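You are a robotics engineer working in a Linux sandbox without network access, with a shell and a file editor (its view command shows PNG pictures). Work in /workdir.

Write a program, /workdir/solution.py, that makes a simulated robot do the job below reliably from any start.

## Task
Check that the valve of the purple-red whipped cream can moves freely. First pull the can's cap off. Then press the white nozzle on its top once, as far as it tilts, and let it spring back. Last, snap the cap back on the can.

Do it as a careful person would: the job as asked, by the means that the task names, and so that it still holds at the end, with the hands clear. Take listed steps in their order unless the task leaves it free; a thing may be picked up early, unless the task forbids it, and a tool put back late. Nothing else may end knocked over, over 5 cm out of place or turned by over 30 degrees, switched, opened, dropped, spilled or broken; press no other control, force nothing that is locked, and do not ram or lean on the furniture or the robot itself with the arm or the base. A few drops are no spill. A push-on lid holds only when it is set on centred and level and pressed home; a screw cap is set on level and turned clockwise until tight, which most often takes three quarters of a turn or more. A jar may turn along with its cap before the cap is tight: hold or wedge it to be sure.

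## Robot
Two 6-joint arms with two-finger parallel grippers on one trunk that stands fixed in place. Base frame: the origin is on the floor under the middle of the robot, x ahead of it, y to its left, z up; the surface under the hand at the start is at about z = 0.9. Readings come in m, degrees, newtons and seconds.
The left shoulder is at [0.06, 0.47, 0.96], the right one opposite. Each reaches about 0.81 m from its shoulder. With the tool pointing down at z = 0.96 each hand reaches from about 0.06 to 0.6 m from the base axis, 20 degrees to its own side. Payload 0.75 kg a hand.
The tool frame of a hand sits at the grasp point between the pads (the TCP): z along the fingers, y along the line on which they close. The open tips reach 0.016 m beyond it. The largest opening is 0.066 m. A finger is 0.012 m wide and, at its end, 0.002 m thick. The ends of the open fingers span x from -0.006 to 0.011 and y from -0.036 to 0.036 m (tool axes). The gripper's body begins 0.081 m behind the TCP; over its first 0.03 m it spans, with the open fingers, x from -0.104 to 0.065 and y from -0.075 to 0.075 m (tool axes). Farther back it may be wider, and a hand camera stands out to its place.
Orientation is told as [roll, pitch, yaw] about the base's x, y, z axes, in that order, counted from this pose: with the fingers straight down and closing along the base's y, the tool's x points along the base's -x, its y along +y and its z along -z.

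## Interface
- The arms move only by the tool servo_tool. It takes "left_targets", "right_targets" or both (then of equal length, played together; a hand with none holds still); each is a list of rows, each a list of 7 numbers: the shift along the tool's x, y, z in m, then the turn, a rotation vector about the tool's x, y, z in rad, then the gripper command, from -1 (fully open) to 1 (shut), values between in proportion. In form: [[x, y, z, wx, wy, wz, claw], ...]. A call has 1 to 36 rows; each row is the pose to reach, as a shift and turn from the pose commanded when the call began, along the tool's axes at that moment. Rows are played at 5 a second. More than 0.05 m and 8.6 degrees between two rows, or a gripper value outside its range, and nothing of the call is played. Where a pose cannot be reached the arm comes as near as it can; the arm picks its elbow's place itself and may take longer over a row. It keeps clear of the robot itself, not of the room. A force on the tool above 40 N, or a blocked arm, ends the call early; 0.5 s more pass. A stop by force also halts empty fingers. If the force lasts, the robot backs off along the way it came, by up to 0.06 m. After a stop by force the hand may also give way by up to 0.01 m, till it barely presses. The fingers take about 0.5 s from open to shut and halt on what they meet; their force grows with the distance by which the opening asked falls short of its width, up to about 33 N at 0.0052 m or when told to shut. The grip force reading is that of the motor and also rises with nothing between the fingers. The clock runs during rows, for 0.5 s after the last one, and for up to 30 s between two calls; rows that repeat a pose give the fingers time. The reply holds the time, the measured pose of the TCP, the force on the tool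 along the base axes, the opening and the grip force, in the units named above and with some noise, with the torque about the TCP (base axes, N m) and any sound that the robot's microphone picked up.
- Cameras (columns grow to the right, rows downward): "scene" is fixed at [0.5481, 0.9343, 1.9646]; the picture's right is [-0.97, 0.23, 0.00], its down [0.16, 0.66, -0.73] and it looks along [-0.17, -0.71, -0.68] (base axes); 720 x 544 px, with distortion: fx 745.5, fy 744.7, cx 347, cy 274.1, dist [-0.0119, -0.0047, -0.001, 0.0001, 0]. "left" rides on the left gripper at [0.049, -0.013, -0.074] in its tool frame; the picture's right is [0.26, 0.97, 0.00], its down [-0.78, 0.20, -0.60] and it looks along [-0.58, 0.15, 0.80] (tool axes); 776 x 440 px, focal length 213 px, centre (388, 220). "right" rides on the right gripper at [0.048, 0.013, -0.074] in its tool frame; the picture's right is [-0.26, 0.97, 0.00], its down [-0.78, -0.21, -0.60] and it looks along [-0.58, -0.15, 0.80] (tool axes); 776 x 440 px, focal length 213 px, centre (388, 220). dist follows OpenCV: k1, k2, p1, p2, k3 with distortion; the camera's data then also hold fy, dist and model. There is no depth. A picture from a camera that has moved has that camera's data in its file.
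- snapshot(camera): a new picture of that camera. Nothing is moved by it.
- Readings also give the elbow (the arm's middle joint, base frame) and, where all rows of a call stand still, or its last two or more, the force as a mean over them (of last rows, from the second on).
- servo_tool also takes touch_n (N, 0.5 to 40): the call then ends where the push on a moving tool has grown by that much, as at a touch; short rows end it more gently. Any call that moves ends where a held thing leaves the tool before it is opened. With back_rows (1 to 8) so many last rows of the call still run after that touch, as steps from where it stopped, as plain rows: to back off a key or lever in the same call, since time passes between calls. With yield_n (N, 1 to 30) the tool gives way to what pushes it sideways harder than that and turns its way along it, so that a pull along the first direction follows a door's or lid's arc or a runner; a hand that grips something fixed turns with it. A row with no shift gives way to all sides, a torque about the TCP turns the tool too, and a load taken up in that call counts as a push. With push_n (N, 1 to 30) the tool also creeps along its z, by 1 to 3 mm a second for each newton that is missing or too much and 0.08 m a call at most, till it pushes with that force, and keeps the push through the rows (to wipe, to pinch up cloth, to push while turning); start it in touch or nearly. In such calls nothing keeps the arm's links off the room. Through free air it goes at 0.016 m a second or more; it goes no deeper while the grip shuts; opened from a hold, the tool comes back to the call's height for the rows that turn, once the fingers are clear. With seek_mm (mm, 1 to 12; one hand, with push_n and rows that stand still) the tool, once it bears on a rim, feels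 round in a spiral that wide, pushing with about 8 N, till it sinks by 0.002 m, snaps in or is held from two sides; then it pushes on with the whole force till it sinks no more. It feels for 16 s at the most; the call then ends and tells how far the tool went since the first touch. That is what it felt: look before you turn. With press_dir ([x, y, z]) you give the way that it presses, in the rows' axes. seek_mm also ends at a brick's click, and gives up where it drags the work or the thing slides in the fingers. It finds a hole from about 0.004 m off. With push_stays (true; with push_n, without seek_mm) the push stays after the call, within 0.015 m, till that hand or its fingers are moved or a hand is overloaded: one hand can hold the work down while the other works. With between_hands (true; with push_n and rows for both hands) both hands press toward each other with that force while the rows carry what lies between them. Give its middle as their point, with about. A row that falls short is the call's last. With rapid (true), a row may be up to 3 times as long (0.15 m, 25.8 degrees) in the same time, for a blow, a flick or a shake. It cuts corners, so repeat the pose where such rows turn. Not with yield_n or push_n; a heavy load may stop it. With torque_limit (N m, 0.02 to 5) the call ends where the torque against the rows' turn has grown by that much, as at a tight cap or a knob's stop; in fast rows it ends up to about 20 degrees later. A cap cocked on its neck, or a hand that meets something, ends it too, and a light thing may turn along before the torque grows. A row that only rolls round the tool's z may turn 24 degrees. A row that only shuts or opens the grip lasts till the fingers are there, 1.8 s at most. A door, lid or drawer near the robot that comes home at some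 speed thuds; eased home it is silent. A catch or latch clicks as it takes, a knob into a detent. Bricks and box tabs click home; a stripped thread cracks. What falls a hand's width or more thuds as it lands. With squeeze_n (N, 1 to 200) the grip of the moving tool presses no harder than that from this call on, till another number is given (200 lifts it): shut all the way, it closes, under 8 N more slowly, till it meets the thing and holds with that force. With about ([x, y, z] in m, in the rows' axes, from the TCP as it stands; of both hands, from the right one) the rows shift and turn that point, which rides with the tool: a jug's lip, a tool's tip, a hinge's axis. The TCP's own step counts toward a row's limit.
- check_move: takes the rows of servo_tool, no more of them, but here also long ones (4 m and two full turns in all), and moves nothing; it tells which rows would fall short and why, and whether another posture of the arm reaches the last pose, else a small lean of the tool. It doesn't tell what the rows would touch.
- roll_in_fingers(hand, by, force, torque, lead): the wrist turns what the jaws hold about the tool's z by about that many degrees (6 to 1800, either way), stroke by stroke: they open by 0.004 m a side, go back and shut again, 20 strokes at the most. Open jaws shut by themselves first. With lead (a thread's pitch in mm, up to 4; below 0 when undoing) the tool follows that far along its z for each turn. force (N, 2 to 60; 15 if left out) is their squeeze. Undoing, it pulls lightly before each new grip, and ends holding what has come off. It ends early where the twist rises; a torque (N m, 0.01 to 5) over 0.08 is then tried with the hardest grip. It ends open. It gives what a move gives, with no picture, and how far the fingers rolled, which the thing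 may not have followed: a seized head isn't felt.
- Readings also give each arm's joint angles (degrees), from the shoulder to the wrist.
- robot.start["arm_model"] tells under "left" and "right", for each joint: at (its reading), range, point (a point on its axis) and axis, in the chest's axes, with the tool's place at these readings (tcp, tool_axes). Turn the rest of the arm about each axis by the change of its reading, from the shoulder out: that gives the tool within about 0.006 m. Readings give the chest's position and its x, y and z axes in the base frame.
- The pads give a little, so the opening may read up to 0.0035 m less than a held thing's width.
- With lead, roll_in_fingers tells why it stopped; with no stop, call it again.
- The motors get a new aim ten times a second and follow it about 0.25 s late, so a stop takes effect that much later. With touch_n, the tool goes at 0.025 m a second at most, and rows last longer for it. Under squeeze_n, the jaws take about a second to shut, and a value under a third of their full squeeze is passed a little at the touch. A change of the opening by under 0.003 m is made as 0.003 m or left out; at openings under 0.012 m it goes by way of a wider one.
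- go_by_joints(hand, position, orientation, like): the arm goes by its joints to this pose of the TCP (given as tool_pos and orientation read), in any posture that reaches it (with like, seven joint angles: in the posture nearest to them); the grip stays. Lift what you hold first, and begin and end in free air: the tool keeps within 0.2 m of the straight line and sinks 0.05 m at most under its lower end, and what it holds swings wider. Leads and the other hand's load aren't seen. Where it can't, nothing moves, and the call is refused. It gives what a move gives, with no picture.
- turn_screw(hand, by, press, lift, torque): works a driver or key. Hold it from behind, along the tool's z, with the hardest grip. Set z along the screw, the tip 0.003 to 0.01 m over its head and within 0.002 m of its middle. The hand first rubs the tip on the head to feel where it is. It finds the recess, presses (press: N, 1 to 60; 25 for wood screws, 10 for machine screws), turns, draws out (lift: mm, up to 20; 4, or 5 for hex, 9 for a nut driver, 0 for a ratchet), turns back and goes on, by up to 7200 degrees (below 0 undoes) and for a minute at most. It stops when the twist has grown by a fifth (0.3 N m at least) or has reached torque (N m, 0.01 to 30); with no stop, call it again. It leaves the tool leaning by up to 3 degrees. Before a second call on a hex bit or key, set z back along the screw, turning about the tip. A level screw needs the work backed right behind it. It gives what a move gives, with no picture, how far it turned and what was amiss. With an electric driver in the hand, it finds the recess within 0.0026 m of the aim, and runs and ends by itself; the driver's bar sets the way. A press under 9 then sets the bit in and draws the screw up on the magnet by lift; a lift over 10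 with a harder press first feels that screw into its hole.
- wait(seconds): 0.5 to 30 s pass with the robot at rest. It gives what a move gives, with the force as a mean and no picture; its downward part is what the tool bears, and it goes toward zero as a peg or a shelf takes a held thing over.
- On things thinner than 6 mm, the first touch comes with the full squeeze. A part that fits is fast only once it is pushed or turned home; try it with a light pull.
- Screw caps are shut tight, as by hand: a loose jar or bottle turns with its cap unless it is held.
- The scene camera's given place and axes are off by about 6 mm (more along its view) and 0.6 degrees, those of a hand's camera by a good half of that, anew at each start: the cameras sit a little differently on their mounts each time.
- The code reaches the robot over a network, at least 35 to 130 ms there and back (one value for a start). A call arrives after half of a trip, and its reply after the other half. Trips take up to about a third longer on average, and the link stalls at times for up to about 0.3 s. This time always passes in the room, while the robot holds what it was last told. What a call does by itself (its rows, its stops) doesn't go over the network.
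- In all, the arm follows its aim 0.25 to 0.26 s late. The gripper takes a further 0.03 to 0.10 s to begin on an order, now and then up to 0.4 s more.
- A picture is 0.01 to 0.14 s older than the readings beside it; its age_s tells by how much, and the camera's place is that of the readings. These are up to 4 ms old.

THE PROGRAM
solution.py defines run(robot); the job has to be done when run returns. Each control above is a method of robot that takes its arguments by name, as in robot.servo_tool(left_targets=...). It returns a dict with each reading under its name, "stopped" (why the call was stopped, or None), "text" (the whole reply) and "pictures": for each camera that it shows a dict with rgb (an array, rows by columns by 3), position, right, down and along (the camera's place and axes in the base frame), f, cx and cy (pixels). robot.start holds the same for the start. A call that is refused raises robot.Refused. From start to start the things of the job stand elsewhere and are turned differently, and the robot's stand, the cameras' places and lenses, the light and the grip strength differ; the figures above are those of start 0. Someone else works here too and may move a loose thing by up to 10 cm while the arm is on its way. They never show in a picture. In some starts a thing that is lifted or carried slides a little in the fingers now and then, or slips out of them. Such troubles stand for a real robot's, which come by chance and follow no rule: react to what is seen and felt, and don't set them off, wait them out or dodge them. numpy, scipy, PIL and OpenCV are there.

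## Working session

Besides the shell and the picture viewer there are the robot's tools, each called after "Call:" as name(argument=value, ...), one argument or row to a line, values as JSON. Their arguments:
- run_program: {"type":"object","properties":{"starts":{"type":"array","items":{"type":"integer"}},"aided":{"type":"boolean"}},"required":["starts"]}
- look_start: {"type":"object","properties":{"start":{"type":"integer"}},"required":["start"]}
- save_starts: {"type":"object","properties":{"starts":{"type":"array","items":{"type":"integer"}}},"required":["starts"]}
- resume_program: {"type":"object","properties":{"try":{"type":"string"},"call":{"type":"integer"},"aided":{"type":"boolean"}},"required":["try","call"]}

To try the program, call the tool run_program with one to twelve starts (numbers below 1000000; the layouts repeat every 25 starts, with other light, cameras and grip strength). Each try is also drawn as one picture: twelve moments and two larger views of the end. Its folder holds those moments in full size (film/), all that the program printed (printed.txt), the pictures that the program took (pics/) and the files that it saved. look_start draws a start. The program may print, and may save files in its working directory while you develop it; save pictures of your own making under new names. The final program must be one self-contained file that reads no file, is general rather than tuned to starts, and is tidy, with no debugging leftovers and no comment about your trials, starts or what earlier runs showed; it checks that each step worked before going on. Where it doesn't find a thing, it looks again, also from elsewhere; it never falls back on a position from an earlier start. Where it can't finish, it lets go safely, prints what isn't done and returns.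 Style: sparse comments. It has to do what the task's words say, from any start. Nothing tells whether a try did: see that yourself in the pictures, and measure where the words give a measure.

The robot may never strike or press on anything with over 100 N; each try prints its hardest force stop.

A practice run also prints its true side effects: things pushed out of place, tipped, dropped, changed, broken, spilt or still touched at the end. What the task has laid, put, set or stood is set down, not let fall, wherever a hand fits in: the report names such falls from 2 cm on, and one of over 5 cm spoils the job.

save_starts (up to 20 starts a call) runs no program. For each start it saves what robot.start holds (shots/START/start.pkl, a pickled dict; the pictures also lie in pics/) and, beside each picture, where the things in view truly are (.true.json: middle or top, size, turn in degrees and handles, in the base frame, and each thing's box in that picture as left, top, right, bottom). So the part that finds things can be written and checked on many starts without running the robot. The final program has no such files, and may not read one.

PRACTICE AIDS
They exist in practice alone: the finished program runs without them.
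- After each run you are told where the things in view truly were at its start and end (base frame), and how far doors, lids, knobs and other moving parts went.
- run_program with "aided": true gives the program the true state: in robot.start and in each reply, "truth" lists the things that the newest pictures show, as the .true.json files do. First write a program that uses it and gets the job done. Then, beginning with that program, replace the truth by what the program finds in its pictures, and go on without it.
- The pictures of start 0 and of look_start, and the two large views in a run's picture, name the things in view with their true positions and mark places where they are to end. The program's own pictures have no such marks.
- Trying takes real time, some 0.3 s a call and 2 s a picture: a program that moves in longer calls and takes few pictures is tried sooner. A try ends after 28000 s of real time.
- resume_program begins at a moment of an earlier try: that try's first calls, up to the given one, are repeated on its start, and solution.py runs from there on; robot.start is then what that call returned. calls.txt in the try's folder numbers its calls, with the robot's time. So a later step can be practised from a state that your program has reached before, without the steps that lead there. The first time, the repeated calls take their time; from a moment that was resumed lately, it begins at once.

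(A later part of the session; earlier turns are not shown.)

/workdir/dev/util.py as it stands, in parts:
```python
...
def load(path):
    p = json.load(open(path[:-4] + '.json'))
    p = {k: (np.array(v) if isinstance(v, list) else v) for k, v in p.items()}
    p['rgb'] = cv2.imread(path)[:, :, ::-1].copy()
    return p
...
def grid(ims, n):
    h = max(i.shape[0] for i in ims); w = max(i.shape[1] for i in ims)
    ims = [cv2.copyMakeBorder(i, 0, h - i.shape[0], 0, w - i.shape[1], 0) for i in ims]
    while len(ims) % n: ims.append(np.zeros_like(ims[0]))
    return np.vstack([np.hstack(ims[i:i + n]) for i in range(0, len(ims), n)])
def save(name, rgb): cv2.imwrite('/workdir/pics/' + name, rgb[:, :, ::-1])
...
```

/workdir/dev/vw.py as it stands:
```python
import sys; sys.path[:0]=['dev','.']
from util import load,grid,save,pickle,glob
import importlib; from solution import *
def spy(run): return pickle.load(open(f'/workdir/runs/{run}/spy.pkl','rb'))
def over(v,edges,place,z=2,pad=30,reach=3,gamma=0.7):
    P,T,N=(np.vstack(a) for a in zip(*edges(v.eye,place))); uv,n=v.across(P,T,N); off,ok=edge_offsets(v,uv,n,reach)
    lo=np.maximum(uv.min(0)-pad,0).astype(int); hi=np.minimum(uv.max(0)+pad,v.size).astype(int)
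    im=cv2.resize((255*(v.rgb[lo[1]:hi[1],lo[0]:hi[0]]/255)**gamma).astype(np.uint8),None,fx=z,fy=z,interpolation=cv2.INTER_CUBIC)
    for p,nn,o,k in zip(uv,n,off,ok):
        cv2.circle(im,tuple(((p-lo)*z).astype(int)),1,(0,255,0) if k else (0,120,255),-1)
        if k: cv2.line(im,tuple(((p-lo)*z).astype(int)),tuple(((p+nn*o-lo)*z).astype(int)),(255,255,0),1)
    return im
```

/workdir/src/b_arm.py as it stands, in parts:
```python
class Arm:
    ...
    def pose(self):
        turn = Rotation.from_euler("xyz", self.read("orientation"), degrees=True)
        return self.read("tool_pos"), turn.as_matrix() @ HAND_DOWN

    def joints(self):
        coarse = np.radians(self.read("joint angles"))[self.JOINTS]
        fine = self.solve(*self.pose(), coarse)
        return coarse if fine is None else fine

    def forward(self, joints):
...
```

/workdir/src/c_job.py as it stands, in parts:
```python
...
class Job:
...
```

```bash
cd /workdir && cut -c1-230 runs/009_start22/log.txt
```

```text
#1 take_can/survey snap scene
#2 survey/travel l t=2.7 p=[ 392.8   59.  1107.7] F=[ 2 -2  8] op=65.9 can=[497 -67 984]/0/-177.0 cap=[ 497  -67 1088]/0/-177.0  
#3 take_can/survey snap left
     mount [-1.  -0.2 -4.5]
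     loc can [87 70 70 70 20] seat=[ 507.9  -42.2 1041.3] lean=[7.7 6. ] moved=[ 15.4  25.3 -23.2]
#4 survey/travel r t=6.3 p=[ 377.  -173.3 1096.7] F=[10 10  6] op=65.9 can=[497 -67 984]/0/-177.0 cap=[ 497  -67 1088]/0/-177.0  
#5 take_can/survey snap right
     mount [0.8 3.  4.5]
     loc can [79 95 95 95 95] seat=[ 497.1  -60.4 1075. ] lean=[-1.5 -1. ] moved=[ 4.6  7.1 10.5]
     PLAN turn=-173 holder=left [  5.7 -30.1 -60.1  63.3   0.   30.    1. ]
#6 take_can/travel l t=10.8 p=[ 423.2    7.6 1052.3] F=[ 3 -2  5] op=65.9 can=[497 -67 984]/0/-177.0 cap=[ 497  -67 1088]/0/-177.0  
#7 take_can/track snap left
     loc can [80 86 86 86 86] seat=[ 522.4  -54.  1037.9] lean=[9.3 7.1] moved=[ 14.5 -11.8  -3.5]
#8 move/follow l t=13.6 p=[ 484.8  -28.8 1043. ] F=[-12  16   2] op=65.9 can=[497 -67 984]/0/-177.0 cap=[ 497  -67 1088]/0/-177.0  
     move miss=[ 0.1  1.6 -4.3] 0.8deg q=[ 58  30  86  57 -33 -39]
#9 close_in/track snap left
     loc can [76 87 87 87 30] seat=[ 519.   -56.7 1049.6] lean=[10.   7.8] moved=[-3.4 -2.8 11.7]
#10 move/follow l t=15.7 p=[ 519.1  -55.4 1054.7] F=[-14  18   0] op=65.9 can=[497 -67 984]/0/-177.0 cap=[ 497  -67 1088]/0/-177.0  
#11 move/follow l t=16.9 p=[ 520.4  -56.5 1055.7] F=[-15  17   0] op=65.9 can=[497 -67 984]/0/-177.0 cap=[ 497  -67 1088]/0/-177.0  
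     move miss=[ 0.4 -0.6  0.2] 0.2deg q=[ 56  37  71  65 -28 -48]
#12 close_in/track snap left
     loc can [67 81 81 81 81] seat=[ 516.2  -59.9 1054.2] lean=[10.1  8. ] moved=[-2.8 -3.2  4.6]
#13 move/follow l t=18.4 p=[ 518.5  -58.4 1058. ] F=[-3  7 -6] op=65.9 can=[497 -67 984]/0/-177.0 cap=[ 497  -67 1088]/0/-177.0  
#14 move/follow l t=19.6 p=[ 517.9  -59.4 1059.3] F=[ 3 -4 -4] op=65.9 can=[497 -67 984]/0/-177.0 cap=[ 497  -67 1088]/0/-177.0  
#15 move/follow l t=20.8 p=[ 517.6  -59.2 1058.3] F=[  9 -13  -4] op=65.9 can=[497 -67 984]/0/-177.0 cap=[ 497  -67 1088]/0/-177.0  
     move miss=[ 0.3 -0.1 -1.7] 0.5deg q=[ 56  37  70  68 -28 -51]
#16 close_in/track snap left
     loc can [70 84 84 84 84] seat=[ 515.6  -60.7 1054. ] lean=[9.9 8.2] moved=[-0.6 -0.8 -0.2]
#17 move/follow l t=22.3 p=[ 516.5  -59.8 1058.3] F=[ 12 -19  -3] op=65.9 can=[497 -67 984]/0/-177.0 cap=[ 497  -67 1088]/0/-177.0  
#18 move/follow l t=23.5 p=[ 515.7  -61.  1059.5] F=[ 3 -2 -6] op=65.9 can=[497 -67 984]/0/-177.0 cap=[ 497  -67 1088]/0/-177.0  
     move miss=[-1.  -1.2 -0.3] 0.6deg q=[ 56  37  70  68 -28 -51]
#19 close_in/track snap left
     loc can [71 83 83 84 83] seat=[ 515.5  -60.9 1053.6] lean=[9.9 8.3] moved=[-0.1 -0.3 -0.4]
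#20 move/follow l t=25.0 p=[ 516.   -60.9 1061.1] F=[ 1 -3 -6] op=65.9 can=[497 -67 984]/0/-177.0 cap=[ 497  -67 1088]/0/-177.0  
#21 move/follow l t=26.2 p=[ 516.6  -60.1 1060.4] F=[ 12 -14  -4] op=65.9 can=[497 -67 984]/0/-177.0 cap=[ 497  -67 1088]/0/-177.0  
     move miss=[ 0. -0.  1.] 0.6deg q=[ 56  37  70  68 -28 -51]
#22 close_in/track snap left
     loc can [71 82 82 82 82] seat=[ 515.3  -60.9 1054. ] lean=[9.9 8.2] moved=[-0.2  0.1  0.4]
#23 move/follow l t=29.1 p=[ 509.7  -65.6 1022.9] F=[ 4 -2  6] op=65.9 can=[492 -73 986]/4/-177.0 cap=[ 487  -78 1089]/4/-177.0  
#24 move/follow l t=30.3 p=[ 508.1  -65.6 1017.8] F=[ 3 -2  6] op=65.9 can=[491 -74 986]/5/-177.0 cap=[ 485  -80 1090]/5/-177.0  
     move miss=[-0.7  0.6  0.3] 0.4deg q=[ 57  40  73  58 -32 -39]
#25 relax/bear l t=31.7 p=[ 508.2  -65.9 1017.3] F=[0 2 0] op=65.9 can=[491 -74 986]/5/-177.0 cap=[ 485  -81 1090]/5/-177.0  
#26 take_can/grip l t=33.3 p=[ 508.   -66.1 1017.4] F=[-1  3  0] op=64.8 can=[491 -74 986]/5/-177.0 cap=[ 485  -81 1090]/5/-177.0  
#27 move/follow l t=35.7 p=[ 507.3  -67.4 1023. ] F=[-13  13   5] op=64.8 can=[477 -89 987]/7/148.0 cap=[ 465  -85 1090]/7/148.0  
     move miss=[-1.5 -1.2  5.5] 0.8deg q=[ 46  40  78 -26 -33  36]
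#28 take_can/bear l t=37.7 p=[ 508.6  -66.9 1022.9] F=[ 4 -5 26] op=64.8 can=[478 -89 987]/6/148.0 cap=[ 467  -84 1090]/6/148.0  
#29 pull_cap/travel r t=39.6 p=[ 452.3 -142.1 1096.5] F=[-12  -7  -4] op=65.9 can=[478 -89 987]/6/148.0 cap=[ 468  -84 1090]/6/148.0  
#30 pull_cap/track snap right
     loc can [70 72 72 72 32] seat=[ 472.2  -85.  1068.7] lean=[-6.   1.8] moved=[-24.9 -24.6  -6.3]
#31 move/follow r t=41.3 p=[ 451.2 -118.6 1094.8] F=[3 0 6] op=65.9 can=[478 -89 987]/6/148.0 cap=[ 468  -84 1090]/6/148.0  
     move miss=[-0.6  1.4  3. ] 0.6deg q=[ 33   2 101  54  29 -71]
#32 close_in/track snap right
     loc can [70 77 77 77 77] seat=[ 471.   -85.8 1069.8] lean=[-6.1  2.7] moved=[-1.2 -0.8  1.1]
#33 move/follow r t=43.4 p=[ 468.5  -85.9 1089.8] F=[-14 -10  -5] op=65.9 can=[479 -87 986]/5/149.0 cap=[ 472  -81 1090]/5/149.0  
#34 move/follow r t=44.6 p=[ 468.4  -84.8 1092.3] F=[-1 -2 -8] op=65.9 can=[479 -87 986]/5/149.0 cap=[ 472  -81 1090]/5/149.0  
#35 move/follow r t=45.8 p=[ 469.1  -84.4 1095.2] F=[-2 -3 -8] op=65.9 can=[480 -87 986]/5/149.0 cap=[ 472  -81 1090]/5/149.0  
     move miss=[0.7 0.2 1.6] 0.5deg q=[ 36   8  92  45  29 -61]
#36 close_in/track snap right
     loc can [67 81 81 81 81] seat=[ 473.2  -81.5 1070.6] lean=[-4.9  3.5] moved=[2.2 4.3 0.8]
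#37 move/follow r t=47.3 p=[ 471.9  -81.5 1091.4] F=[-14 -10  -7] op=65.9 can=[480 -87 986]/5/149.0 cap=[ 473  -80 1090]/5/149.0  
#38 move/follow r t=48.5 p=[ 469.5  -79.1 1093.1] F=[ 0 -2 -7] op=65.9 can=[480 -87 986]/5/149.0 cap=[ 473  -80 1090]/5/149.0  
#39 move/follow r t=49.7 p=[ 471.6  -80.4 1096. ] F=[-3  0 -8] op=65.9 can=[480 -87 986]/5/149.0 cap=[ 473  -80 1090]/5/149.0  
     move miss=[ 0.4 -0.4  1.6] 0.2deg q=[ 37  10  89  41  31 -57]
#40 close_in/track snap right
     loc can [67 82 82 82 82] seat=[ 473.4  -80.9 1070.9] lean=[-4.5  3.8] moved=[0.1 0.6 0.3]
#41 relax/bear r t=51.2 p=[ 471.7  -80.5 1096.3] F=[6 4 1] op=65.9 can=[480 -87 986]/5/149.0 cap=[ 473  -80 1090]/5/149.0  
#42 pull_cap/grip r t=52.8 p=[ 471.5  -80.4 1096.2] F=[3 3 1] op=32.6 can=[480 -87 986]/5/149.0 cap=[ 474  -80 1090]/5/149.0  
#43 pull_cap/track snap right
     loc can [65 75 75 75 75] seat=[ 474.   -80.9 1070.5] lean=[-4.   3.6] moved=[ 0.6 -0.  -0.4]
#44 pull_cap/bear r t=54.4 p=[ 471.2  -80.6 1096.4] F=[  0   0 -15] op=32.6 can=[480 -87 986]/5/149.0 cap=[ 474  -81 1090]/5/149.0  
#45 pull_cap/bear r t=55.6 p=[ 470.8  -80.5 1096.7] F=[  3   3 -15] op=32.6 can=[479 -87 986]/5/149.0 cap=[ 474  -81 1090]/5/148.0  
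#46 pull_cap/bear r t=56.8 p=[ 471.1  -79.9 1097.9] F=[  6   4 -17] op=31.8 can=[479 -87 986]/5/148.0 cap=[ 474  -81 1090]/5/147.0  
#47 pull_cap/bear r t=58.0 p=[ 471.1  -79.8 1098.7] F=[  6   2 -20] op=31.8 can=[479 -87 986]/5/148.0 cap=[ 473  -81 1090]/5/146.0  
#48 pull_cap/bear r t=59.2 p=[ 470.9  -79.1 1101. ] F=[  6   3 -24] op=31.4 can=[479 -87 986]/4/148.0 cap=[ 473  -81 1090]/4/145.0  
#49 pull_cap/bear r t=60.4 p=[ 471.5  -78.1 1103.6] F=[ 17  12 -18] op=30.7 can=[479 -87 986]/4/148.0 cap=[ 474  -81 1090]/4/145.0  
#50 pull_cap/bear r t=62.1 p=[ 471.5  -76.7 1107.9] F=[ 15  10 -23] op=29.2 can=[479 -87 986]/4/148.0 cap=[ 474  -81 1090]/4/145.0  
#51 pull_cap/bear r t=63.8 p=[ 471.7  -75.2 1112.8] F=[ 19  15 -22] op=27.8 can=[479 -87 986]/4/148.0 cap=[ 473  -82 1089]/4/146.0  
#52 pull_cap/bear r t=65.0 p=[ 471.9  -74.6 1115.2] F=[ 19  15 -25] op=26.6 can=[478 -87 986]/4/148.0 cap=[ 473  -82 1089]/4/147.0  
#53 pull_cap/bear r t=66.1 p=[ 472.1  -74.1 1116.5] F=[4 3 3] op=26.3 can=[478 -87 986]/4/148.0 cap=[ 473  -82 1089]/4/146.0  stopped in row 3 (right hand): the arm was blocked; the commanded pose is now the measured one
#54 pull_cap/bear r t=68.5 p=[ 470.3  -73.  1130.2] F=[5 4 4] op=25.9 can=[478 -87 999]/5/148.0 cap=[ 471  -81 1103]/5/146.0  stopped in row 10 (right hand): the force on the tool passed its limit at 40 N (the readings are from af
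#55 move/follow r t=69.9 p=[ 467.5  -77.  1133.2] F=[-17 -11 -19] op=25.5 can=[ 473  -89 1001]/3/147.0 cap=[ 468  -87 1105]/3/146.0  
     move miss=[-1.6 -0.5 -7. ] 1.1deg q=[ 37   9  82  33  38 -46]
#56 move/follow r t=72.2 p=[ 499.8  -91.8 1165.3] F=[2 0 2] op=0.0 can=[ 475  -78 1002]/8/148.0 cap=[ 479  -92 1105]/8/149.0  stopped in row 6 (right hand): the held thing left the tool; the commanded pose is now the measured one
Traceback (most recent call last):
  File "solution.py", line 682, in dev_run
    try: body(spy)
         ~~~~^^^^^
  File "solution.py", line 686, in body
    j = Job(robot); j.take_can(); j.pull_cap(); j.press_nozzle()
                                                ~~~~~~~~~~~~~~^^
  File "solution.py", line 606, in press_nozzle
    opener.move(*self.nozzle_pose(0.016, 0.03)[:2])
    ~~~~~~~~~~~^^^^^^^^^^^^^^^^^^^^^^^^^^^^^^^^^^^^
  File "solution.py", line 677, in move1
    move0(s, p, R, *a, **k); pm, Rm = s.pose()
    ~~~~~^^^^^^^^^^^^^^^^^^
  File "solution.py", line 439, in move
    self.follow(path)
    ~~~~~~~~~~~^^^^^^
  File "solution.py", line 421, in follow
    raise Trouble(f"the {self.name} hand met something")
<run_path>.Trouble: the right hand met something
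```

```bash
cd /workdir && cut -c1-230 runs/009_start15/log.txt; ls runs/009_start15 runs/009_start15/pics | head -60
```

```text
#1 take_can/survey snap scene
#2 survey/travel l t=2.9 p=[ 283.2  195.  1100.4] F=[  6 -11   6] op=66.0 can=[393  61 984]/0/26.0 cap=[ 393   61 1088]/0/26.0  
#3 take_can/survey snap left
     mount [2.3 3.5 3. ]
     loc can [85 88 88 88 88] seat=[ 393.4   66.6 1062.4] lean=[1.5 1.6] moved=[10.4 -6.9 -2.1]
#4 survey/travel r t=6.6 p=[ 302.8  -66.5 1107.1] F=[1 0 7] op=66.0 can=[393  61 984]/0/26.0 cap=[ 393   61 1088]/0/26.0  
#5 take_can/survey snap right
     mount [1.2 1.  2. ]
     loc can [77 81 81 81 81] seat=[ 390.3   66.2 1070. ] lean=[-1.2  0. ] moved=[ 7.3 -7.3  5.5]
     PLAN turn=30 holder=right [  0.   58.5  58.5 -50.7   0.   38.    1. ]
#6 take_can/travel r t=10.4 p=[ 337.2  -17.3 1071.6] F=[0 2 6] op=66.0 can=[393  61 984]/0/26.0 cap=[ 393   61 1088]/0/26.0  
#7 take_can/track snap right
     loc can [74 77 77 77 77] seat=[ 386.6   66.1 1070.6] lean=[-0.9  0.3] moved=[-3.6 -0.1  0.6]
#8 move/follow r t=12.7 p=[ 363.    25.5 1076.2] F=[ -7 -13   0] op=66.0 can=[393  61 984]/0/26.0 cap=[ 393   61 1088]/0/26.0  
     move miss=[-0.1 -2.3 -0.2] 0.3deg q=[ 59  14 109   0 -33  -1]
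#9 close_in/track snap right
     loc can [73 80 80 78 78] seat=[ 386.3   64.3 1068.9] lean=[-0.1  1. ] moved=[-0.4 -1.8 -1.7]
#10 move/follow r t=14.7 p=[ 385.9   65.6 1072.1] F=[ -8 -12  -1] op=66.0 can=[393  61 984]/0/26.0 cap=[ 393   61 1088]/0/26.0  
#11 move/follow r t=15.9 p=[ 387.    64.3 1069.9] F=[ 8 15 -1] op=66.0 can=[393  61 984]/0/26.0 cap=[ 393   61 1088]/0/26.0  
#12 move/follow r t=17.1 p=[ 387.3   65.4 1075.9] F=[ 1 -1 -9] op=66.0 can=[393  61 984]/0/26.0 cap=[ 393   61 1088]/0/26.0  
     move miss=[1. 1. 1.] 0.2deg q=[ 59  21  97   1 -27  -1]
#13 close_in/track snap right
     loc can [63 71 79 79 79] seat=[ 385.    63.1 1067.6] lean=[-1.5 -0. ] moved=[-1.3 -1.2 -1.4]
#14 move/follow r t=18.7 p=[ 384.3   63.  1072.7] F=[3 3 6] op=66.0 can=[393  61 984]/0/26.0 cap=[ 393   61 1088]/0/26.0  
#15 move/follow r t=19.9 p=[ 384.4   62.8 1073.6] F=[-2 -7  4] op=66.0 can=[393  61 984]/0/26.0 cap=[ 393   61 1088]/0/26.0  
     move miss=[-0.5 -0.3  0. ] 0.4deg q=[ 59  21  98   1 -30  -2]
#16 close_in/track snap right
     loc can [65 81 81 81 81] seat=[ 384.8   63.  1067.8] lean=[-1.7 -0.2] moved=[-0.3 -0.1  0.3]
#17 move/follow r t=22.8 p=[ 384.8   63.3 1031.7] F=[1 4 5] op=66.0 can=[393  61 984]/0/26.0 cap=[ 393   61 1088]/0/26.0  
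#18 move/follow r t=23.9 p=[ 385.    63.6 1029.2] F=[-2  0  6] op=66.0 can=[393  61 984]/0/26.0 cap=[ 393   61 1088]/0/26.0  
     move miss=[-0.8  0.4 -1.1] 0.3deg q=[ 59  26 101   0 -38  -1]
#19 relax/bear r t=25.1 p=[ 385.3   63.3 1028.5] F=[-2 -2 -2] op=66.0 can=[393  61 984]/0/26.0 cap=[ 393   61 1088]/0/26.0  
#20 take_can/grip r t=26.7 p=[ 385.7   63.3 1028.6] F=[-2 -2  0] op=63.2 can=[393  61 984]/0/25.0 cap=[ 393   61 1088]/0/25.0  
#21 take_can/bear r t=28.6 p=[ 385.9   63.1 1028.3] F=[ 1  4 22] op=63.2 can=[393  61 984]/0/25.0 cap=[ 393   61 1088]/0/25.0  
#22 pull_cap/travel l t=29.7 p=[ 333.2  140.5 1088.4] F=[-8  8 -4] op=66.0 can=[393  61 984]/0/25.0 cap=[ 393   61 1088]/0/25.0  
#23 pull_cap/track snap left
     loc can [84 85 85 85 85] seat=[ 394.7   65.4 1063.2] lean=[2.1 1.4] moved=[ 1.3 -1.3  0.8]
#24 move/follow l t=32.0 p=[ 370.6   95.5 1086. ] F=[-8 10 -3] op=66.0 can=[393  61 984]/0/25.0 cap=[ 393   61 1088]/0/25.0  
     move miss=[ 0.4 -1.4 -1.4] 0.6deg q=[ 49  -5 105   5  27  -3]
#25 close_in/track snap left
     loc can [84 83 83 83 83] seat=[ 394.3   64.3 1063.2] lean=[2.4 1.1] moved=[-0.4 -1.  -0. ]
#26 move/follow l t=34.1 p=[ 394.8   63.6 1086.6] F=[-10  10  -5] op=66.0 can=[393  61 984]/0/25.0 cap=[ 393   61 1088]/0/25.0  
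#27 move/follow l t=35.2 p=[ 397.1   66.2 1086.1] F=[ 9 -9  0] op=66.0 can=[393  61 984]/0/25.0 cap=[ 393   61 1088]/0/25.0  
#28 move/follow l t=36.4 p=[ 396.    65.5 1086.2] F=[ 10 -11   3] op=66.0 can=[393  61 984]/0/25.0 cap=[ 393   61 1088]/0/25.0  
     move miss=[ 0.7  0.7 -1. ] 1.1deg q=[49  3 96  5 31 -5]
#29 close_in/track snap left
     loc can [81 78 78 78 78] seat=[ 393.9   63.6 1063.9] lean=[2.7 0.9] moved=[-0.4 -0.7  0.8]
#30 move/follow l t=37.8 p=[ 395.1   64.  1087.4] F=[-9 11 -6] op=66.0 can=[393  61 984]/0/25.0 cap=[ 393   61 1088]/0/25.0  
     move miss=[ 0.   0.1 -0.5] 0.2deg q=[50  3 95  5 31 -3]
#31 close_in/track snap left
     loc can [80 75 75 75 75] seat=[ 393.9   63.7 1063.7] lean=[2.6 0.9] moved=[-0.   0.1 -0.3]
#32 relax/bear l t=39.2 p=[ 394.7   64.4 1086.9] F=[ 3 -4  1] op=66.0 can=[393  61 984]/0/25.0 cap=[ 393   61 1088]/0/25.0  
#33 pull_cap/grip l t=40.8 p=[ 395.2   64.5 1086.9] F=[1 1 0] op=32.6 can=[393  61 984]/0/25.0 cap=[ 393   61 1088]/0/25.0  
#34 pull_cap/track snap left
     loc can [77 75 75 75 75] seat=[ 393.8   63.5 1064. ] lean=[2.7 0.9] moved=[-0.1 -0.1  0.3]
#35 pull_cap/bear l t=42.4 p=[ 394.9   64.6 1087. ] F=[ -3   3 -19] op=32.6 can=[393  61 984]/0/25.0 cap=[ 393   61 1088]/0/25.0  
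#36 pull_cap/bear l t=43.6 p=[ 394.8   64.6 1087.1] F=[  0  -1 -19] op=32.6 can=[393  61 984]/0/25.0 cap=[ 393   61 1088]/0/25.0  
#37 pull_cap/bear l t=44.8 p=[ 394.5   64.3 1114.3] F=[ 1 -2 -6] op=32.6 can=[393  61 984]/0/25.0 cap=[ 393   61 1115]/4/25.0 ['heard: pop'] 
#38 move/follow l t=46.2 p=[ 395.1   65.  1133.6] F=[-12  11  -8] op=32.6 can=[393  61 984]/0/25.0 cap=[ 394   62 1134]/1/25.0  
     move miss=[-1.9  0.4 -0.3] 0.2deg q=[49  2 88  4 39 -2]
#39 move/follow l t=47.9 p=[ 367.2   36.6 1139.8] F=[-7 14 -9] op=32.6 can=[393  61 984]/0/25.0 cap=[ 366   33 1141]/15/37.0  
     move miss=[0.1 0.5 1. ] 0.4deg q=[56  3 85 -3 41 26]
#40 move/follow l t=49.5 p=[ 368.2   37.  1107.9] F=[-2  2  2] op=32.6 can=[393  61 984]/0/25.0 cap=[ 366   33 1109]/15/36.0  
     move miss=[ 0.8  0.3 -0.8] 0.2deg q=[55  3 91 -3 35 26]
#41 press_nozzle/track snap left
     loc body [73 82 82 82 82] seat=[ 392.4   63.4 1062.1] lean=[2.9 0.8] moved=[-1.4 -0.2 -1.9]
#42 move/follow l t=50.9 p=[ 373.3   39.9 1104.3] F=[-5  5  0] op=32.6 can=[393  61 984]/0/25.0 cap=[ 372   36 1105]/15/36.0 noz=-0.0,0.0  
#43 move/follow l t=52.0 p=[ 375.2   40.6 1104.8] F=[ 5 -5 -4] op=32.6 can=[393  61 984]/0/25.0 cap=[ 373   37 1106]/15/36.0 noz=-0.0,-0.0  
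#44 move/follow l t=53.2 p=[ 373.2   41.  1109.1] F=[ 10 -12   1] op=32.6 can=[393  61 984]/0/25.0 cap=[ 371   37 1110]/15/36.0 noz=-0.0,-0.0  
     move miss=[-0.7 -0.1  2.7] 0.5deg q=[54  3 91 -1 35 23]
#45 press_nozzle/track snap left
     loc body [72 85 85 85 85] seat=[ 392.2   63.3 1062.4] lean=[2.8 0.8] moved=[-0.2 -0.   0.4]
#46 move/follow l t=54.7 p=[ 375.4   42.2 1104.1] F=[-5  7 -2] op=32.6 can=[393  61 984]/0/25.0 cap=[ 374   39 1105]/15/36.0 noz=-0.0,0.0  
#47 move/follow l t=55.9 p=[ 374.9   42.6 1108.8] F=[ 4 -8 -2] op=32.6 can=[393  61 984]/0/25.0 cap=[ 373   39 1110]/15/36.0 noz=-0.0,-0.0  
     move miss=[-0.4  0.5  2.1] 0.4deg q=[54  3 91 -1 35 23]
#48 relax/bear l t=57.0 p=[ 376.8   43.5 1109. ] F=[ 3 -1 -2] op=32.6 can=[393  61 984]/0/25.0 cap=[ 375   40 1110]/15/36.0 noz=-0.0,0.0  
#49 press_nozzle/bear l t=58.2 p=[ 380.4   46.3 1109. ] F=[ 3 -7  4] op=32.6 can=[393  61 984]/0/25.0 cap=[ 378   43 1110]/14/37.0 noz=3.5,-0.9  
#50 press_nozzle/track snap left
     loc body [69 89 89 89 89] seat=[ 392.5   63.2 1062.7] lean=[2.9 0.8] moved=[ 0.3 -0.2  0.3]
   PUSH 3 [ 3.1 -1.6  2.5] 1.1 [ 0.3  2.1 21.2]
#51 press_nozzle/bear l t=59.7 p=[ 381.2   46.7 1109.6] F=[-4 -1 -2] op=32.6 can=[393  61 984]/0/25.0 cap=[ 379   43 1110]/14/37.0 noz=4.9,-1.0  
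#52 press_nozzle/track snap left
     loc body [69 90 90 90 90] seat=[ 392.6   62.9 1062.7] lean=[3.  0.8] moved=[ 0.1 -0.2 -0. ]
   PUSH 6 [ 3.9 -1.8  3. ] 3.8 [ 0.5  2.3 21.1]
#53 press_nozzle/bear l t=61.0 p=[ 382.3   47.5 1109.5] F=[-5 -5 -2] op=32.6 can=[393  60 984]/0/25.0 cap=[ 380   44 1111]/14/37.0 noz=7.2,-1.5  
#54 press_nozzle/track snap left
     loc body [68 91 91 91 91] seat=[ 392.7   62.7 1062.6] lean=[3.  0.8] moved=[ 0.1 -0.3 -0.1]
   PUSH 9 [ 5.4 -2.2  3.1] 6.6 [ 1.2  2.7 20.5]
#55 press_nozzle/bear l t=62.4 p=[ 383.7   48.7 1109.7] F=[-7 -4  1] op=32.6 can=[393  60 984]/0/25.0 cap=[ 382   45 1111]/14/37.0 noz=9.7,-2.2 ['heard: click'] 
#56 press_nozzle/track snap left
     loc body [67 92 92 92 92] seat=[ 392.7   62.8 1062.8] lean=[2.9 0.8] moved=[0.  0.1 0.2]
   PUSH 12 [ 7.1 -2.4  3.2] 8.3 [ 1.4  3.4 20.7]
#57 press_nozzle/bear l t=63.8 p=[ 385.2   49.6 1109.9] F=[-7 -8  3] op=32.6 can=[393  60 984]/0/25.0 cap=[ 383   46 1111]/14/38.0 noz=12.3,-3.1  
#58 press_nozzle/track snap left
     loc body [67 89 89 89 89] seat=[ 393.3   62.7 1062.9] lean=[3.1 0.8] moved=[ 0.6 -0.1  0. ]
   PUSH 15 [ 8.2 -3.   3.3] 10.3 [ 2.1  4.4 20.5]
#59 press_nozzle/bear l t=65.1 p=[ 386.6   50.5 1109.8] F=[-11  -8   0] op=32.6 can=[394  60 984]/0/25.0 cap=[ 385   47 1111]/14/38.0 noz=14.0,-4.1  
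#60 press_nozzle/track snap left
     loc body [67 90 90 90 90] seat=[ 393.6   62.8 1063.1] lean=[3.  0.9] moved=[0.3 0.1 0.2]
   PUSH 18 [ 9.6 -3.1  3.1] 13.7 [ 3.6  5.9 21. ]
#61 press_nozzle/bear l t=66.5 p=[ 387.3   51.2 1110.1] F=[-12 -10   4] op=32.6 can=[394  60 984]/0/25.0 cap=[ 385   47 1111]/15/38.0 noz=14.0,-5.1  
#62 press_nozzle/track snap left
     loc body [67 90 90 90 90] seat=[ 394.1   62.3 1063.5] lean=[3.2 0.9] moved=[ 0.5 -0.5  0.4]
   PUSH 21 [10.3 -4.   2.9] 15.6 [ 5.8  7.3 21.1]
#63 press_nozzle/bear l t=67.9 p=[ 388.    51.6 1110.3] F=[-13 -10   4] op=32.6 can=[394  60 984]/1/25.0 cap=[ 386   48 1111]/15/38.0 noz=14.0,-6.6  
#64 press_nozzle/track snap left
     loc body [68 90 90 90 90] seat=[ 394.8   62.3 1063.7] lean=[3.4 0.9] moved=[0.8 0.  0.2]
   PUSH 24 [10.2 -4.5  2.8] 16.2 [ 6.3  9.5 20.9]
#65 press_nozzle/bear l t=69.2 p=[ 389.2   52.  1110.8] F=[ -9 -18   8] op=32.6 can=[395  60 984]/1/25.0 cap=[ 387   48 1112]/15/38.0 noz=14.0,-8.0  
#66 press_nozzle/track snap left
     loc body [67 89 89 89 89] seat=[ 395.9   61.9 1063.9] lean=[3.7 0.8] moved=[ 1.1 -0.4  0.2]
   PUSH 27 [10.5 -5.5  3. ] 17.3 [ 7.9 10.7 19.8]
#67 press_nozzle/bear l t=70.5 p=[ 389.8   52.4 1111. ] F=[-15 -14   5] op=32.6 can=[395  60 984]/1/25.0 cap=[ 388   49 1112]/15/38.0 noz=14.0,-8.3  
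#68 press_nozzle/track snap left
     loc body [67 88 88 88 88] seat=[ 396.7   62.1 1064. ] lean=[3.9 0.8] moved=[0.8 0.2 0.1]
   PUSH 30 [10.3 -5.8  3.1] 20.9 [ 8.6 12.1 21.3]
#69 press_nozzle/bear l t=71.9 p=[ 390.2   53.  1110.9] F=[-18 -14   4] op=32.6 can=[395  60 985]/1/25.0 cap=[ 388   49 1112]/15/38.0 noz=14.0,-9.3  
#70 press_nozzle/track snap left
     loc body [68 86 86 86 86] seat=[ 397.2   62.  1064. ] lean=[4.1 0.9] moved=[ 0.5 -0.  -0. ]
   PUSH 33 [10.5 -6.4  3.1] 23.1 [10.1 12.8 20.9]
#71 press_nozzle/bear l t=73.2 p=[ 390.6   53.2 1111.1] F=[-22 -14   1] op=32.6 can=[396  60 985]/2/25.0 cap=[ 388   50 1112]/15/38.0 noz=14.0,-9.6  
#72 press_nozzle/track snap left
     loc body [67 88 88 88 88] seat=[ 397.4   61.9 1064. ] lean=[4.2 0.9] moved=[ 0.3 -0.1  0. ]
   PUSH 36 [10.7 -6.6  3.3] 25.8 [ 9.  13.1 21.1]
#73 press_nozzle/bear l t=74.6 p=[ 390.9   53.5 1111.4] F=[-25 -13   0] op=32.6 can=[396  60 985]/2/25.0 cap=[ 389   50 1112]/15/39.0 noz=14.0,-10.3  
#74 press_nozzle/track snap left
     loc body [67 88 88 88 88] seat=[ 397.9   61.8 1064.1] lean=[4.4 0.9] moved=[ 0.5 -0.1  0.1]
   PUSH 39 [10.7 -7.2  3.6] 28.3 [10.7 12.5 20.9]
#75 press_nozzle/bear l t=75.9 p=[ 391.5   54.  1111.6] F=[-26 -16  -1] op=32.6 can=[396  60 985]/2/25.0 cap=[ 389   50 1112]/15/39.0 noz=14.0,-11.0  
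#76 press_nozzle/track snap left
     loc body [67 91 91 91 91] seat=[ 398.4   61.7 1064.4] lean=[4.5 1. ] moved=[ 0.4 -0.1  0.3]
   PUSH 42 [11.  -7.7  3.5] 30.5 [11.1 14.6 21.2]
#77 press_nozzle/bear l t=77.3 p=[ 391.5   53.9 1111.8] F=[-33 -16   0] op=32.6 can=[396  60 985]/2/25.0 cap=[ 390   50 1112]/14/38.0 noz=14.0,-10.0  
#78 press_nozzle/track snap left
     loc body [65 90 90 90 90] seat=[ 398.6   61.7 1064.3] lean=[4.6 1. ] moved=[ 0.3 -0.  -0.1]
   PUSH 45 [10.9 -7.5  4.1] 36.7 [ 9.7 14.2 21.6]
#79 body/press_nozzle snap scene
#80 press_nozzle/bear l t=80.0 p=[ 374.    40.6 1111.8] F=[ 2  0 -1] op=32.6 can=[394  60 984]/1/25.0 cap=[ 372   37 1113]/15/36.0 noz=0.0,-0.0  
#81 press_nozzle/track snap left
     loc body [72 83 83 83 83] seat=[ 394.    64.1 1062.4] lean=[3.9 1.3] moved=[-4.6  2.3 -1.9]
runs/009_start15:
calls.txt
film
film.png
locs.pkl
log.txt
pics
printed.txt
solution.py
spy.pkl

runs/009_start15/pics:
000_left.json
000_left.png
000_right.json
000_right.png
000_scene.json
000_scene.png
001_scene.json
001_scene.png
003_left.json
003_left.png
006_right.json
006_right.png
008_right.json
008_right.png
011_right.json
011_right.png
015_right.json
015_right.png
019_right.json
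019_right.png
028_left.json
028_left.png
030_left.json
030_left.png
035_left.json
035_left.png
037_left.json
037_left.png
041_left.json
041_left.png
049_left.json
049_left.png
054_left.json
054_left.png
060_left.json
060_left.png
062_left.json
062_left.png
064_left.json
064_left.png
066_left.json
066_left.png
069_left.json
069_left.png
071_left.json
071_left.png
073_left.json
073_left.png
```

```bash
cd /workdir && cat dev/j1.py dev/j2.py dev/j3.py | head -70; cat > dev/k1.py <<'EOF'
import sys; sys.path[:0]=['dev','.']
from vw import *
from scipy.optimize import least_squares
np.set_printoptions(precision=1,suppress=True,linewidth=200)
class R0:
    def __init__(s,st): s.start=st
for run in sys.argv[1:]:
    S=spy(run); L=pickle.load(open(f'runs/{run}/locs.pkl','rb'))
    job=Job(R0(S[0]))
    obs={'left':[],'right':[]}
    T={}
    for n,eye,kind,guess,a,k,p in L:
        cam=list(S[n]['pictures'])[0]
        m=n
        while 'left_tool_pos' not in S[m]: m-=1
        job.reading=S[m]; arm=job.arms[cam=='right']
        for o in S[:n+1]:
            for t in o.get('truth',[]) or []: T[t['name']]=t
        c=T['whipped cream can']
        if p is None or c.get('tilt',0)>0: continue
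        pos,R=arm.pose()
        obs[cam].append((n,arm.joints(),(p[0]-pos)@R,p[1]@R,np.r_[c['centre'][:2],1.0645]))
    for cam in obs:
        arm=job.arms[cam=='right']; O=obs[cam]
        def res(d,prior=True):
            out=[]
            for n,q,s,ax,tr in O:
                p,R,_=arm.forward(q+d[:6])
                out.append(np.r_[(p+R@s-tr)*1000,np.degrees(R@ax)[:2]])
            return np.r_[np.ravel(out),np.degrees(d[:6])/4] if prior else np.array(out)
        r=least_squares(res,np.zeros(6))
        print(run,cam,'offsets',np.degrees(r.x))
        for o,a,b in zip(O,res(np.zeros(6),0),res(r.x,0)): print('  ',o[0],np.degrees(o[1]).round().astype(int),a,b)
EOF
python3 dev/k1.py 009_start22 009_start15 | cut -c1-150 | head -60
```

```text
import sys; sys.path.insert(0,'dev')
from base import *; from kin import Kin; from util import *
st=start(13); K={h:Kin(st,h) for h in SH}
def series(parts):
    cmd={h:(np.array(st[h+'_tool_pos']),rot(st[h+'_orientation'])) for h in SH}; out=[]
    for folder,n in parts:
        for name,k,o,_ in pickle.load(open(f'runs/{folder}/log.pkl','rb'))[:n]:
            hs=[]
            if name=='go_by_joints': cmd[k['hand']]=(np.array(k['position']),rot(k['orientation'])); hs=[k['hand']]
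            elif name=='servo_tool':
                for h in SH:
                    if h+'_targets' in k:
                        r=k[h+'_targets'][-1]; p,R=cmd[h]; cmd[h]=(p+R@r[:3],R@Rot.from_rotvec(r[3:6]).as_matrix()); hs.append(h)
            for h in hs:
                q0=np.radians(o[h+'_joint angles'])[Kin.USED]
                qm=K[h].ik(np.array(o[h+'_tool_pos']),rot(o[h+'_orientation']),q0); qc=K[h].ik(*cmd[h],q0)
                if qm is None or qc is None: continue
                J=K[h].fk(qm)[2]; tau=-J.T@np.r_[o[h+'_wrist_force'],o[h+'_ft_torque']]
                out.append((h,qm,qc,tau,q0))
    return out
S=series([('005_start13',33),('006_start13',36),('007_start13',99)])
for h in SH:
    X=[s for s in S if s[0]==h]
    e=np.array([s[2]-s[1] for s in X]); t=np.array([s[3] for s in X])
    for j in range(6):
        A=np.c_[e[:,j],np.ones(len(e))]; c=np.linalg.lstsq(A,t[:,j],rcond=None)[0]
        print(h,j,'kp',c[0].round(1),'bias Nm',c[1].round(2),'res',(A@c-t[:,j]).std().round(2),'tau sd',t[:,j].std().round(2))
X=[s for s in S if s[0]=='right']
for a,b in zip(X[:-1],X[1:]):
    print(np.degrees(b[1]-a[1]).round(2),np.degrees(b[2]-b[1]).round(2),b[3].round(2))
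print(st['arm_model']['right'])
exec(open('dev/j1.py').read().split("S=series")[0].replace("tau=-J.T@np.r_[o[h+'_wrist_force'],o[h+'_ft_torque']]","F=np.array(o[h+'_wrist_force']); Rm=K[h].fk(qm)[1]; tau=-J.T@np.r_[F,np.cross(-LEV*Rm[:,2],F)]"))
for LEV in (0.1,0.15,0.2,0.25):
  S=series([('005_start13',33),('006_start13',36),('007_start13',99)])
  for h in SH:
    X=[s for s in S if s[0]==h]
    e=np.array([s[2]-s[1] for s in X]); t=np.array([s[3] for s in X])
    for j in range(3):
        A=np.c_[e[:,j],np.ones(len(e))]; c=np.linalg.lstsq(A,t[:,j],rcond=None)[0]
        print(LEV,h,j,'kp',c[0].round(1),'bias Nm',c[1].round(2),'res',(A@c-t[:,j]).std().round(2),'tau sd',t[:,j].std().round(2))
LEV=0.2
S=series([('005_start13',33),('006_start13',36),('007_start13',99)])
X=[s for s in S if s[0]=='right']
for a,b in list(zip(X[:-1],X[1:]))[26:80]:
    print(np.degrees(b[1]-a[1]).round(2)[:3],np.degrees(b[2]-b[1]).round(2)[:3],b[3].round(2)[:3], np.degrees(b[1]-b[4]).round(1)[:3])
import sys; sys.path[:0]=['dev']
from vw import *
import solution as S
np.set_printoptions(precision=2,suppress=True,linewidth=200)
class Fake:
    Refused=Exception
    def __init__(s,L): s.start=L[0]; s.L=L[1:]
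    def __getattr__(s,n): return lambda **k: s.L.pop(0)
play0=Arm.play
def play1(s,aims,**k):
    q0=s.joints(); a0=s.aim; r=play0(s,aims,**k); q1=s.joints()
    print(s.name[0],len(aims),'dcmd',np.degrees(aims[-1]-a0)[[0,1,2,4]],'dq',np.degrees(q1-q0)[[0,1,2,4]],'lag',np.degrees(aims[-1]-q1)[[0,1,2,4]]); return r
Arm.play=play1
j=Job(Fake(spy('008_start15'))); j.take_can(); j.pull_cap()
009_start22 left offsets [ 2.6 -0.6  1.7 -5.2 -5.2 -6.9]
   3 [51  4 88  0 40  0] [ 10.9  24.8 -23.2   7.7   6. ] [ 0.9  0.1 -1.1 -2.5  2.4]
   7 [ 62  19 103  52 -41 -33] [ 25.4  13.  -26.6   9.3   7.1] [ 2.5  1.7 -0.1 -1.   0.2]
   9 [ 58  30  86  57 -33 -39] [ 22.   10.3 -14.9  10.    7.8] [-1.4 -1.   1.2  0.   0.1]
   12 [ 56  37  71  65 -28 -48] [ 19.2   7.1 -10.3  10.1   8. ] [-0.6 -0.7 -0.   0.5 -0.2]
   16 [ 56  37  70  68 -28 -51] [ 18.6   6.3 -10.5   9.9   8.2] [-0.3 -0.2 -0.2  0.6 -0.2]
   19 [ 56  37  70  68 -28 -51] [ 18.5   6.1 -10.9   9.9   8.3] [-0.2 -0.3  0.   0.5 -0.1]
   22 [ 56  37  70  68 -28 -51] [ 18.3   6.1 -10.5   9.9   8.2] [-0.3 -0.2  0.2  0.5 -0.2]
009_start22 right offsets [-0.4  0.1  0.3  0.1  1.3  0.2]
   5 [ 43 -13 109   0  38   0] [ 0.1  6.6 10.5 -1.5 -1. ] [ 0.   0.  -0.  -0.1 -0.1]
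009_start15 left offsets [ 0.7 -0.1  0.4 -1.7 -1.1 -1.2]
   3 [ 51 -28 121   0  41   1] [ 0.4  5.6 -2.1  1.5  1.6] [-1.2  1.6  0.8 -1.   0.6]
   23 [ 49 -15 115   6  30  -5] [ 1.7  4.4 -1.3  2.1  1.4] [-0.4  0.9  0.3 -0.4  0.3]
   25 [ 49  -5 105   5  27  -3] [ 1.3  3.3 -1.3  2.4  1.1] [-0.4  0.3 -0.4 -0.2 -0.1]
   29 [49  3 96  5 31 -5] [ 0.9  2.6 -0.6  2.7  0.9] [-0.   0.1 -0.2  0.1 -0.3]
   31 [50  3 95  5 31 -3] [ 0.9  2.7 -0.8  2.6  0.9] [ 0.1  0.2 -0.4  0.  -0.3]
   34 [50  3 95  5 31 -3] [ 0.8  2.5 -0.5  2.7  0.9] [-0.1  0.  -0.1  0.1 -0.2]
   41 [55  3 91 -3 35 26] [-0.6  2.4 -2.4  2.9  0.8] [ 0.1 -0.8  0.1  0.3 -0.1]
   45 [54  3 91 -1 35 23] [-0.8  2.3 -2.1  2.8  0.8] [-0.1 -0.6  0.   0.2 -0.2]
   50 [54  3 91 -3 35 25] [-0.5  2.2 -1.8  2.9  0.8] [ 0.  -0.6 -0.   0.4 -0.2]
   52 [53  3 91 -3 34 25] [-0.4  1.9 -1.8  3.   0.8] [ 0.1 -0.8 -0.1  0.4 -0.2]
   54 [53  3 91 -3 34 24] [-0.3  2.7 -1.9  3.   0.8] [ 0.2 -0.  -0.2  0.4 -0.2]
   56 [53  3 91 -3 35 24] [-0.3  2.8 -1.7  2.9  0.8] [ 0.2  0.1 -0.   0.4 -0.2]
   58 [53  3 91 -3 34 25] [ 0.3  2.7 -1.6  3.1  0.8] [ 0.8  0.  -0.1  0.5 -0.2]
   60 [53  3 91 -3 34 24] [-0.4  2.8 -1.4  3.   0.9] [ 0.1  0.2  0.1  0.4 -0.2]
   62 [52  3 91 -2 34 24] [ 0.1  2.3 -1.   3.2  0.9] [ 0.5 -0.2  0.4  0.6 -0.2]
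009_start15 right offsets [-0.6  0.1 -0.3  0.7  1.2  0.4]
   5 [ 59  -6 101   0  39   0] [-2.7  5.2  5.5 -1.2  0. ] [0.4 0.3 0.2 0.2 0.5]
   7 [ 58   6 121   0 -37  -1] [-6.4  5.1  6.1 -0.9  0.3] [1.5 1.5 0.8 0.5 0.7]
   9 [ 59  14 109   0 -33  -1] [-6.7  3.3  4.4 -0.1  1. ] [ 0.5 -0.1  0.   1.3  1.4]
   13 [ 59  21  97   1 -27  -1] [-8.   2.1  3.1 -1.5 -0. ] [-1.3 -1.1 -0.5 -0.1  0.4]
   16 [ 59  21  98   1 -30  -2] [-8.2  2.   3.3 -1.7 -0.2] [-1.4 -1.1 -0.3 -0.3  0.3]
```

```bash
cd /workdir && cat > dev/k2.py <<'EOF'
import sys; sys.path[:0]=['dev','.']
from vw import *
np.set_printoptions(precision=2,suppress=True,linewidth=200)
for run,h,rng in (('009_start22','right',range(41,57)),('009_start15','left',range(32,39))):
    S=spy(run); print(run)
    o_='left' if h=='right' else 'right'
    for n in rng:
        o=S[n]
        if 'clock' in o and h+'_opening' in o: print(n,o[h+'_opening'],o[h+'_grip_force'],o[h+'_wrist_force'],o[h+'_ft_torque'],o[h+'_orientation'],'|',o[o_+'_grip_force'],o[o_+'_wrist_force'],o[o_+'_tool_pos'])
print(spy('009_start22')[53]['text'])
print([t for t in spy('009_start22')[53]['truth'] if 'ca' in t['name']])
EOF
python3 dev/k2.py; cat runs/009_start22/printed.txt | tail -20
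```

```text
009_start22
41 0.0659 0.0 [5.8, 3.5, 1.4] [-0.09, 0.0, 0.09] [-11.7, -58.4, 73.5] | 32.9 [0.8, -0.8, 22.4] [0.5117, -0.0642, 1.0207]
42 0.0326 32.9 [3.2, 2.9, 1.1] [-0.05, -0.4, -0.22] [-11.7, -58.4, 73.5] | 32.9 [1.0, -0.8, 23.0] [0.5118, -0.0641, 1.0205]
44 0.0326 33.8 [0.3, 0.4, -15.1] [0.27, -0.32, -0.35] [-11.7, -58.3, 73.6] | 33.2 [0.5, -0.5, 24.0] [0.5116, -0.0643, 1.0205]
45 0.0326 31.8 [3.2, 3.1, -14.9] [-0.1, -0.27, -0.12] [-12.4, -58.2, 74.5] | 32.7 [1.1, 0.8, 23.7] [0.5115, -0.0644, 1.0204]
46 0.0318 31.4 [6.3, 4.4, -16.8] [-0.24, -0.1, 0.09] [-12.6, -58.4, 74.7] | 33.3 [1.6, 0.4, 22.8] [0.5114, -0.0644, 1.0204]
47 0.0318 30.6 [6.5, 2.5, -20.1] [-0.25, 0.21, 0.28] [-12.0, -58.5, 74.0] | 33.1 [1.5, 0.0, 22.9] [0.5113, -0.0645, 1.0204]
48 0.0314 28.4 [5.5, 3.1, -23.5] [-0.3, 0.07, 0.2] [-12.3, -58.9, 74.4] | 33.5 [0.7, -0.2, 22.5] [0.5112, -0.0646, 1.0203]
49 0.0307 26.3 [16.9, 12.0, -17.7] [-0.39, 0.22, 0.41] [-12.8, -59.2, 74.6] | 32.6 [2.0, 0.6, 22.6] [0.5116, -0.0645, 1.0201]
50 0.0292 28.2 [14.7, 10.3, -23.3] [-0.21, -0.08, 0.02] [-13.5, -59.8, 75.5] | 33.3 [0.6, 0.7, 22.8] [0.5113, -0.0647, 1.0201]
51 0.0278 30.0 [19.1, 15.0, -22.0] [-0.03, -0.1, -0.12] [-13.1, -60.3, 74.8] | 32.9 [1.2, 0.1, 22.8] [0.5107, -0.0649, 1.0202]
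52 0.0266 27.9 [19.4, 15.1, -25.0] [-0.05, -0.24, -0.16] [-13.4, -60.6, 75.1] | 33.8 [0.7, 0.3, 23.0] [0.5106, -0.065, 1.0202]
53 0.0263 32.5 [4.5, 2.7, 3.1] [-0.2, 0.18, 0.14] [-14.0, -61.0, 75.8] | 33.1 [1.8, -2.0, -0.8] [0.511, -0.065, 1.0197]
54 0.0259 31.8 [4.9, 4.0, 3.6] [0.0, -0.04, -0.04] [-15.7, -62.0, 77.2] | 32.8 [-2.5, 3.7, -1.6] [0.5102, -0.0648, 1.0328]
55 0.0255 31.1 [-16.9, -11.2, -18.8] [0.43, -0.37, -0.33] [-9.2, -57.2, 71.3] | 33.4 [-2.2, -0.6, 1.6] [0.5059, -0.0682, 1.0345]
56 0.0 22.8 [1.9, 0.1, 2.2] [-0.22, 0.08, 0.1] [-36.7, -52.8, 103.2] | 32.9 [-1.6, 2.4, -0.3] [0.5119, -0.0638, 1.0349]
009_start15
32 0.066 0.1 [2.7, -3.5, 1.3] [0.39, 0.21, -0.05] [-4.0, -50.6, -47.5] | 32.9 [0.4, 3.0, 21.5] [0.3859, 0.063, 1.0283]
33 0.0326 32.7 [1.0, 1.2, -0.1] [0.14, 0.21, -0.01] [-4.0, -50.6, -47.4] | 32.9 [0.0, 2.0, 22.7] [0.3858, 0.063, 1.0282]
35 0.0326 32.9 [-3.3, 2.7, -18.7] [-0.35, -0.43, 0.12] [-4.0, -50.5, -47.4] | 33.3 [0.3, 2.8, 22.2] [0.3856, 0.0632, 1.0283]
36 0.0326 32.8 [0.4, -0.8, -18.8] [-0.38, -0.3, 0.06] [-3.6, -50.4, -47.5] | 32.7 [0.7, 1.2, 22.9] [0.3856, 0.0632, 1.0283]
37 0.0326 32.3 [1.1, -2.3, -6.3] [0.33, 0.16, -0.02] [-4.1, -54.0, -47.2] | 33.2 [0.7, 2.3, 21.4] [0.3858, 0.063, 1.0282]
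38 0.0326 32.3 [-11.5, 11.1, -8.1] [-0.21, -0.34, 0.01] [-3.9, -50.9, -47.6] | 33.0 [1.0, 2.3, 20.8] [0.3858, 0.063, 1.0282]
clock: 66.1
left_tool_pos: [0.511, -0.065, 1.0197]
left_orientation: [-101.0, -77.6, 40.9]
left_wrist_force: [1.8, -2.0, -0.8]
left_mean force: [2.26, -0.15, 22.07]
left_ft_torque: [-0.29, -0.08, -0.07]
left_opening: 0.064
left_grip_force: 33.1
left_joint angles: [45.9, 40.1, 0.0, 77.6, -26.3, -32.9, 35.3]
left_elbow: [0.2259, 0.298, 1.151]
right_tool_pos: [0.4721, -0.0741, 1.1165]
right_orientation: [-14.0, -61.0, 75.8]
right_wrist_force: [4.5, 2.7, 3.1]
right_mean force: [26.22, 17.49, -20.75]
right_ft_torque: [-0.2, 0.18, 0.14]
right_opening: 0.0263
right_grip_force: 32.5
right_joint angles: [37.0, 9.3, 0.0, 87.6, 42.8, 30.4, -57.6]
right_elbow: [0.146, -0.4059, 1.2459]
right joints allow a turn about the tool's z of: [230.0, -110.0]
chest position: [-0.0, 0.0001, 0.9602]
chest axes: [[1.0, 0.0, 0.0], [0.0, 1.0, 0.0], [0.0, 0.0, 1.0]]
stops so far: 1
stopped in row 3 (right hand): the arm was blocked; the commanded pose is now the measured one
[{'name': 'whipped cream can', 'centre': [0.478, -0.087, 0.986], 'size': [0.066, 0.066, 0.168], 'yaw': 148.0, 'tilt': 4, 'foot_top_z': [0.9, 1.072]}, {'name': 'can cap', 'centre': [0.473, -0.082, 1.089], 'size': [0.036, 0.035, 0.039], 'yaw': 146.0, 'tilt': 4, 'foot_top_z': [1.069, 1.11]}]
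```

```bash
cd /workdir && ls runs/009_start22/film runs/009_start22/pics | tr '\n' ' '; python3 - <<'EOF'
import sys; sys.path[:0]=['dev','.']
from vw import *
S=spy('009_start22'); S2=spy('009_start15')
g=lambda a:(255*(a/255.)**0.7).astype(np.uint8)[::-1,::-1]
save('o.png',grid([g(S[43]['pictures']['right']['rgb']),g(S2[34]['pictures']['left']['rgb']),g(S[22]['pictures']['left']['rgb']),g(S2[54]['pictures']['left']['rgb'])],2))
EOF
```

```text
runs/009_start22/film: 00_0s.png 01_0s.png 02_14s.png 03_20s.png 04_25s.png 05_30s.png 06_41s.png 07_47s.png 08_53s.png 09_58s.png 10_70s.png 11_72s.png  runs/009_start22/pics: 000_left.json 000_left.png 000_right.json 000_right.png 000_scene.json 000_scene.png 001_scene.json 001_scene.png 003_left.json 003_left.png 006_right.json 006_right.png 008_left.json 008_left.png 011_left.json 011_left.png 014_left.json 014_left.png 019_left.json 019_left.png 022_left.json 022_left.png 026_left.json 026_left.png 036_right.json 036_right.png 039_right.json 039_right.png 043_right.json 043_right.png 048_right.json 048_right.png 052_right.json 052_right.png 
```

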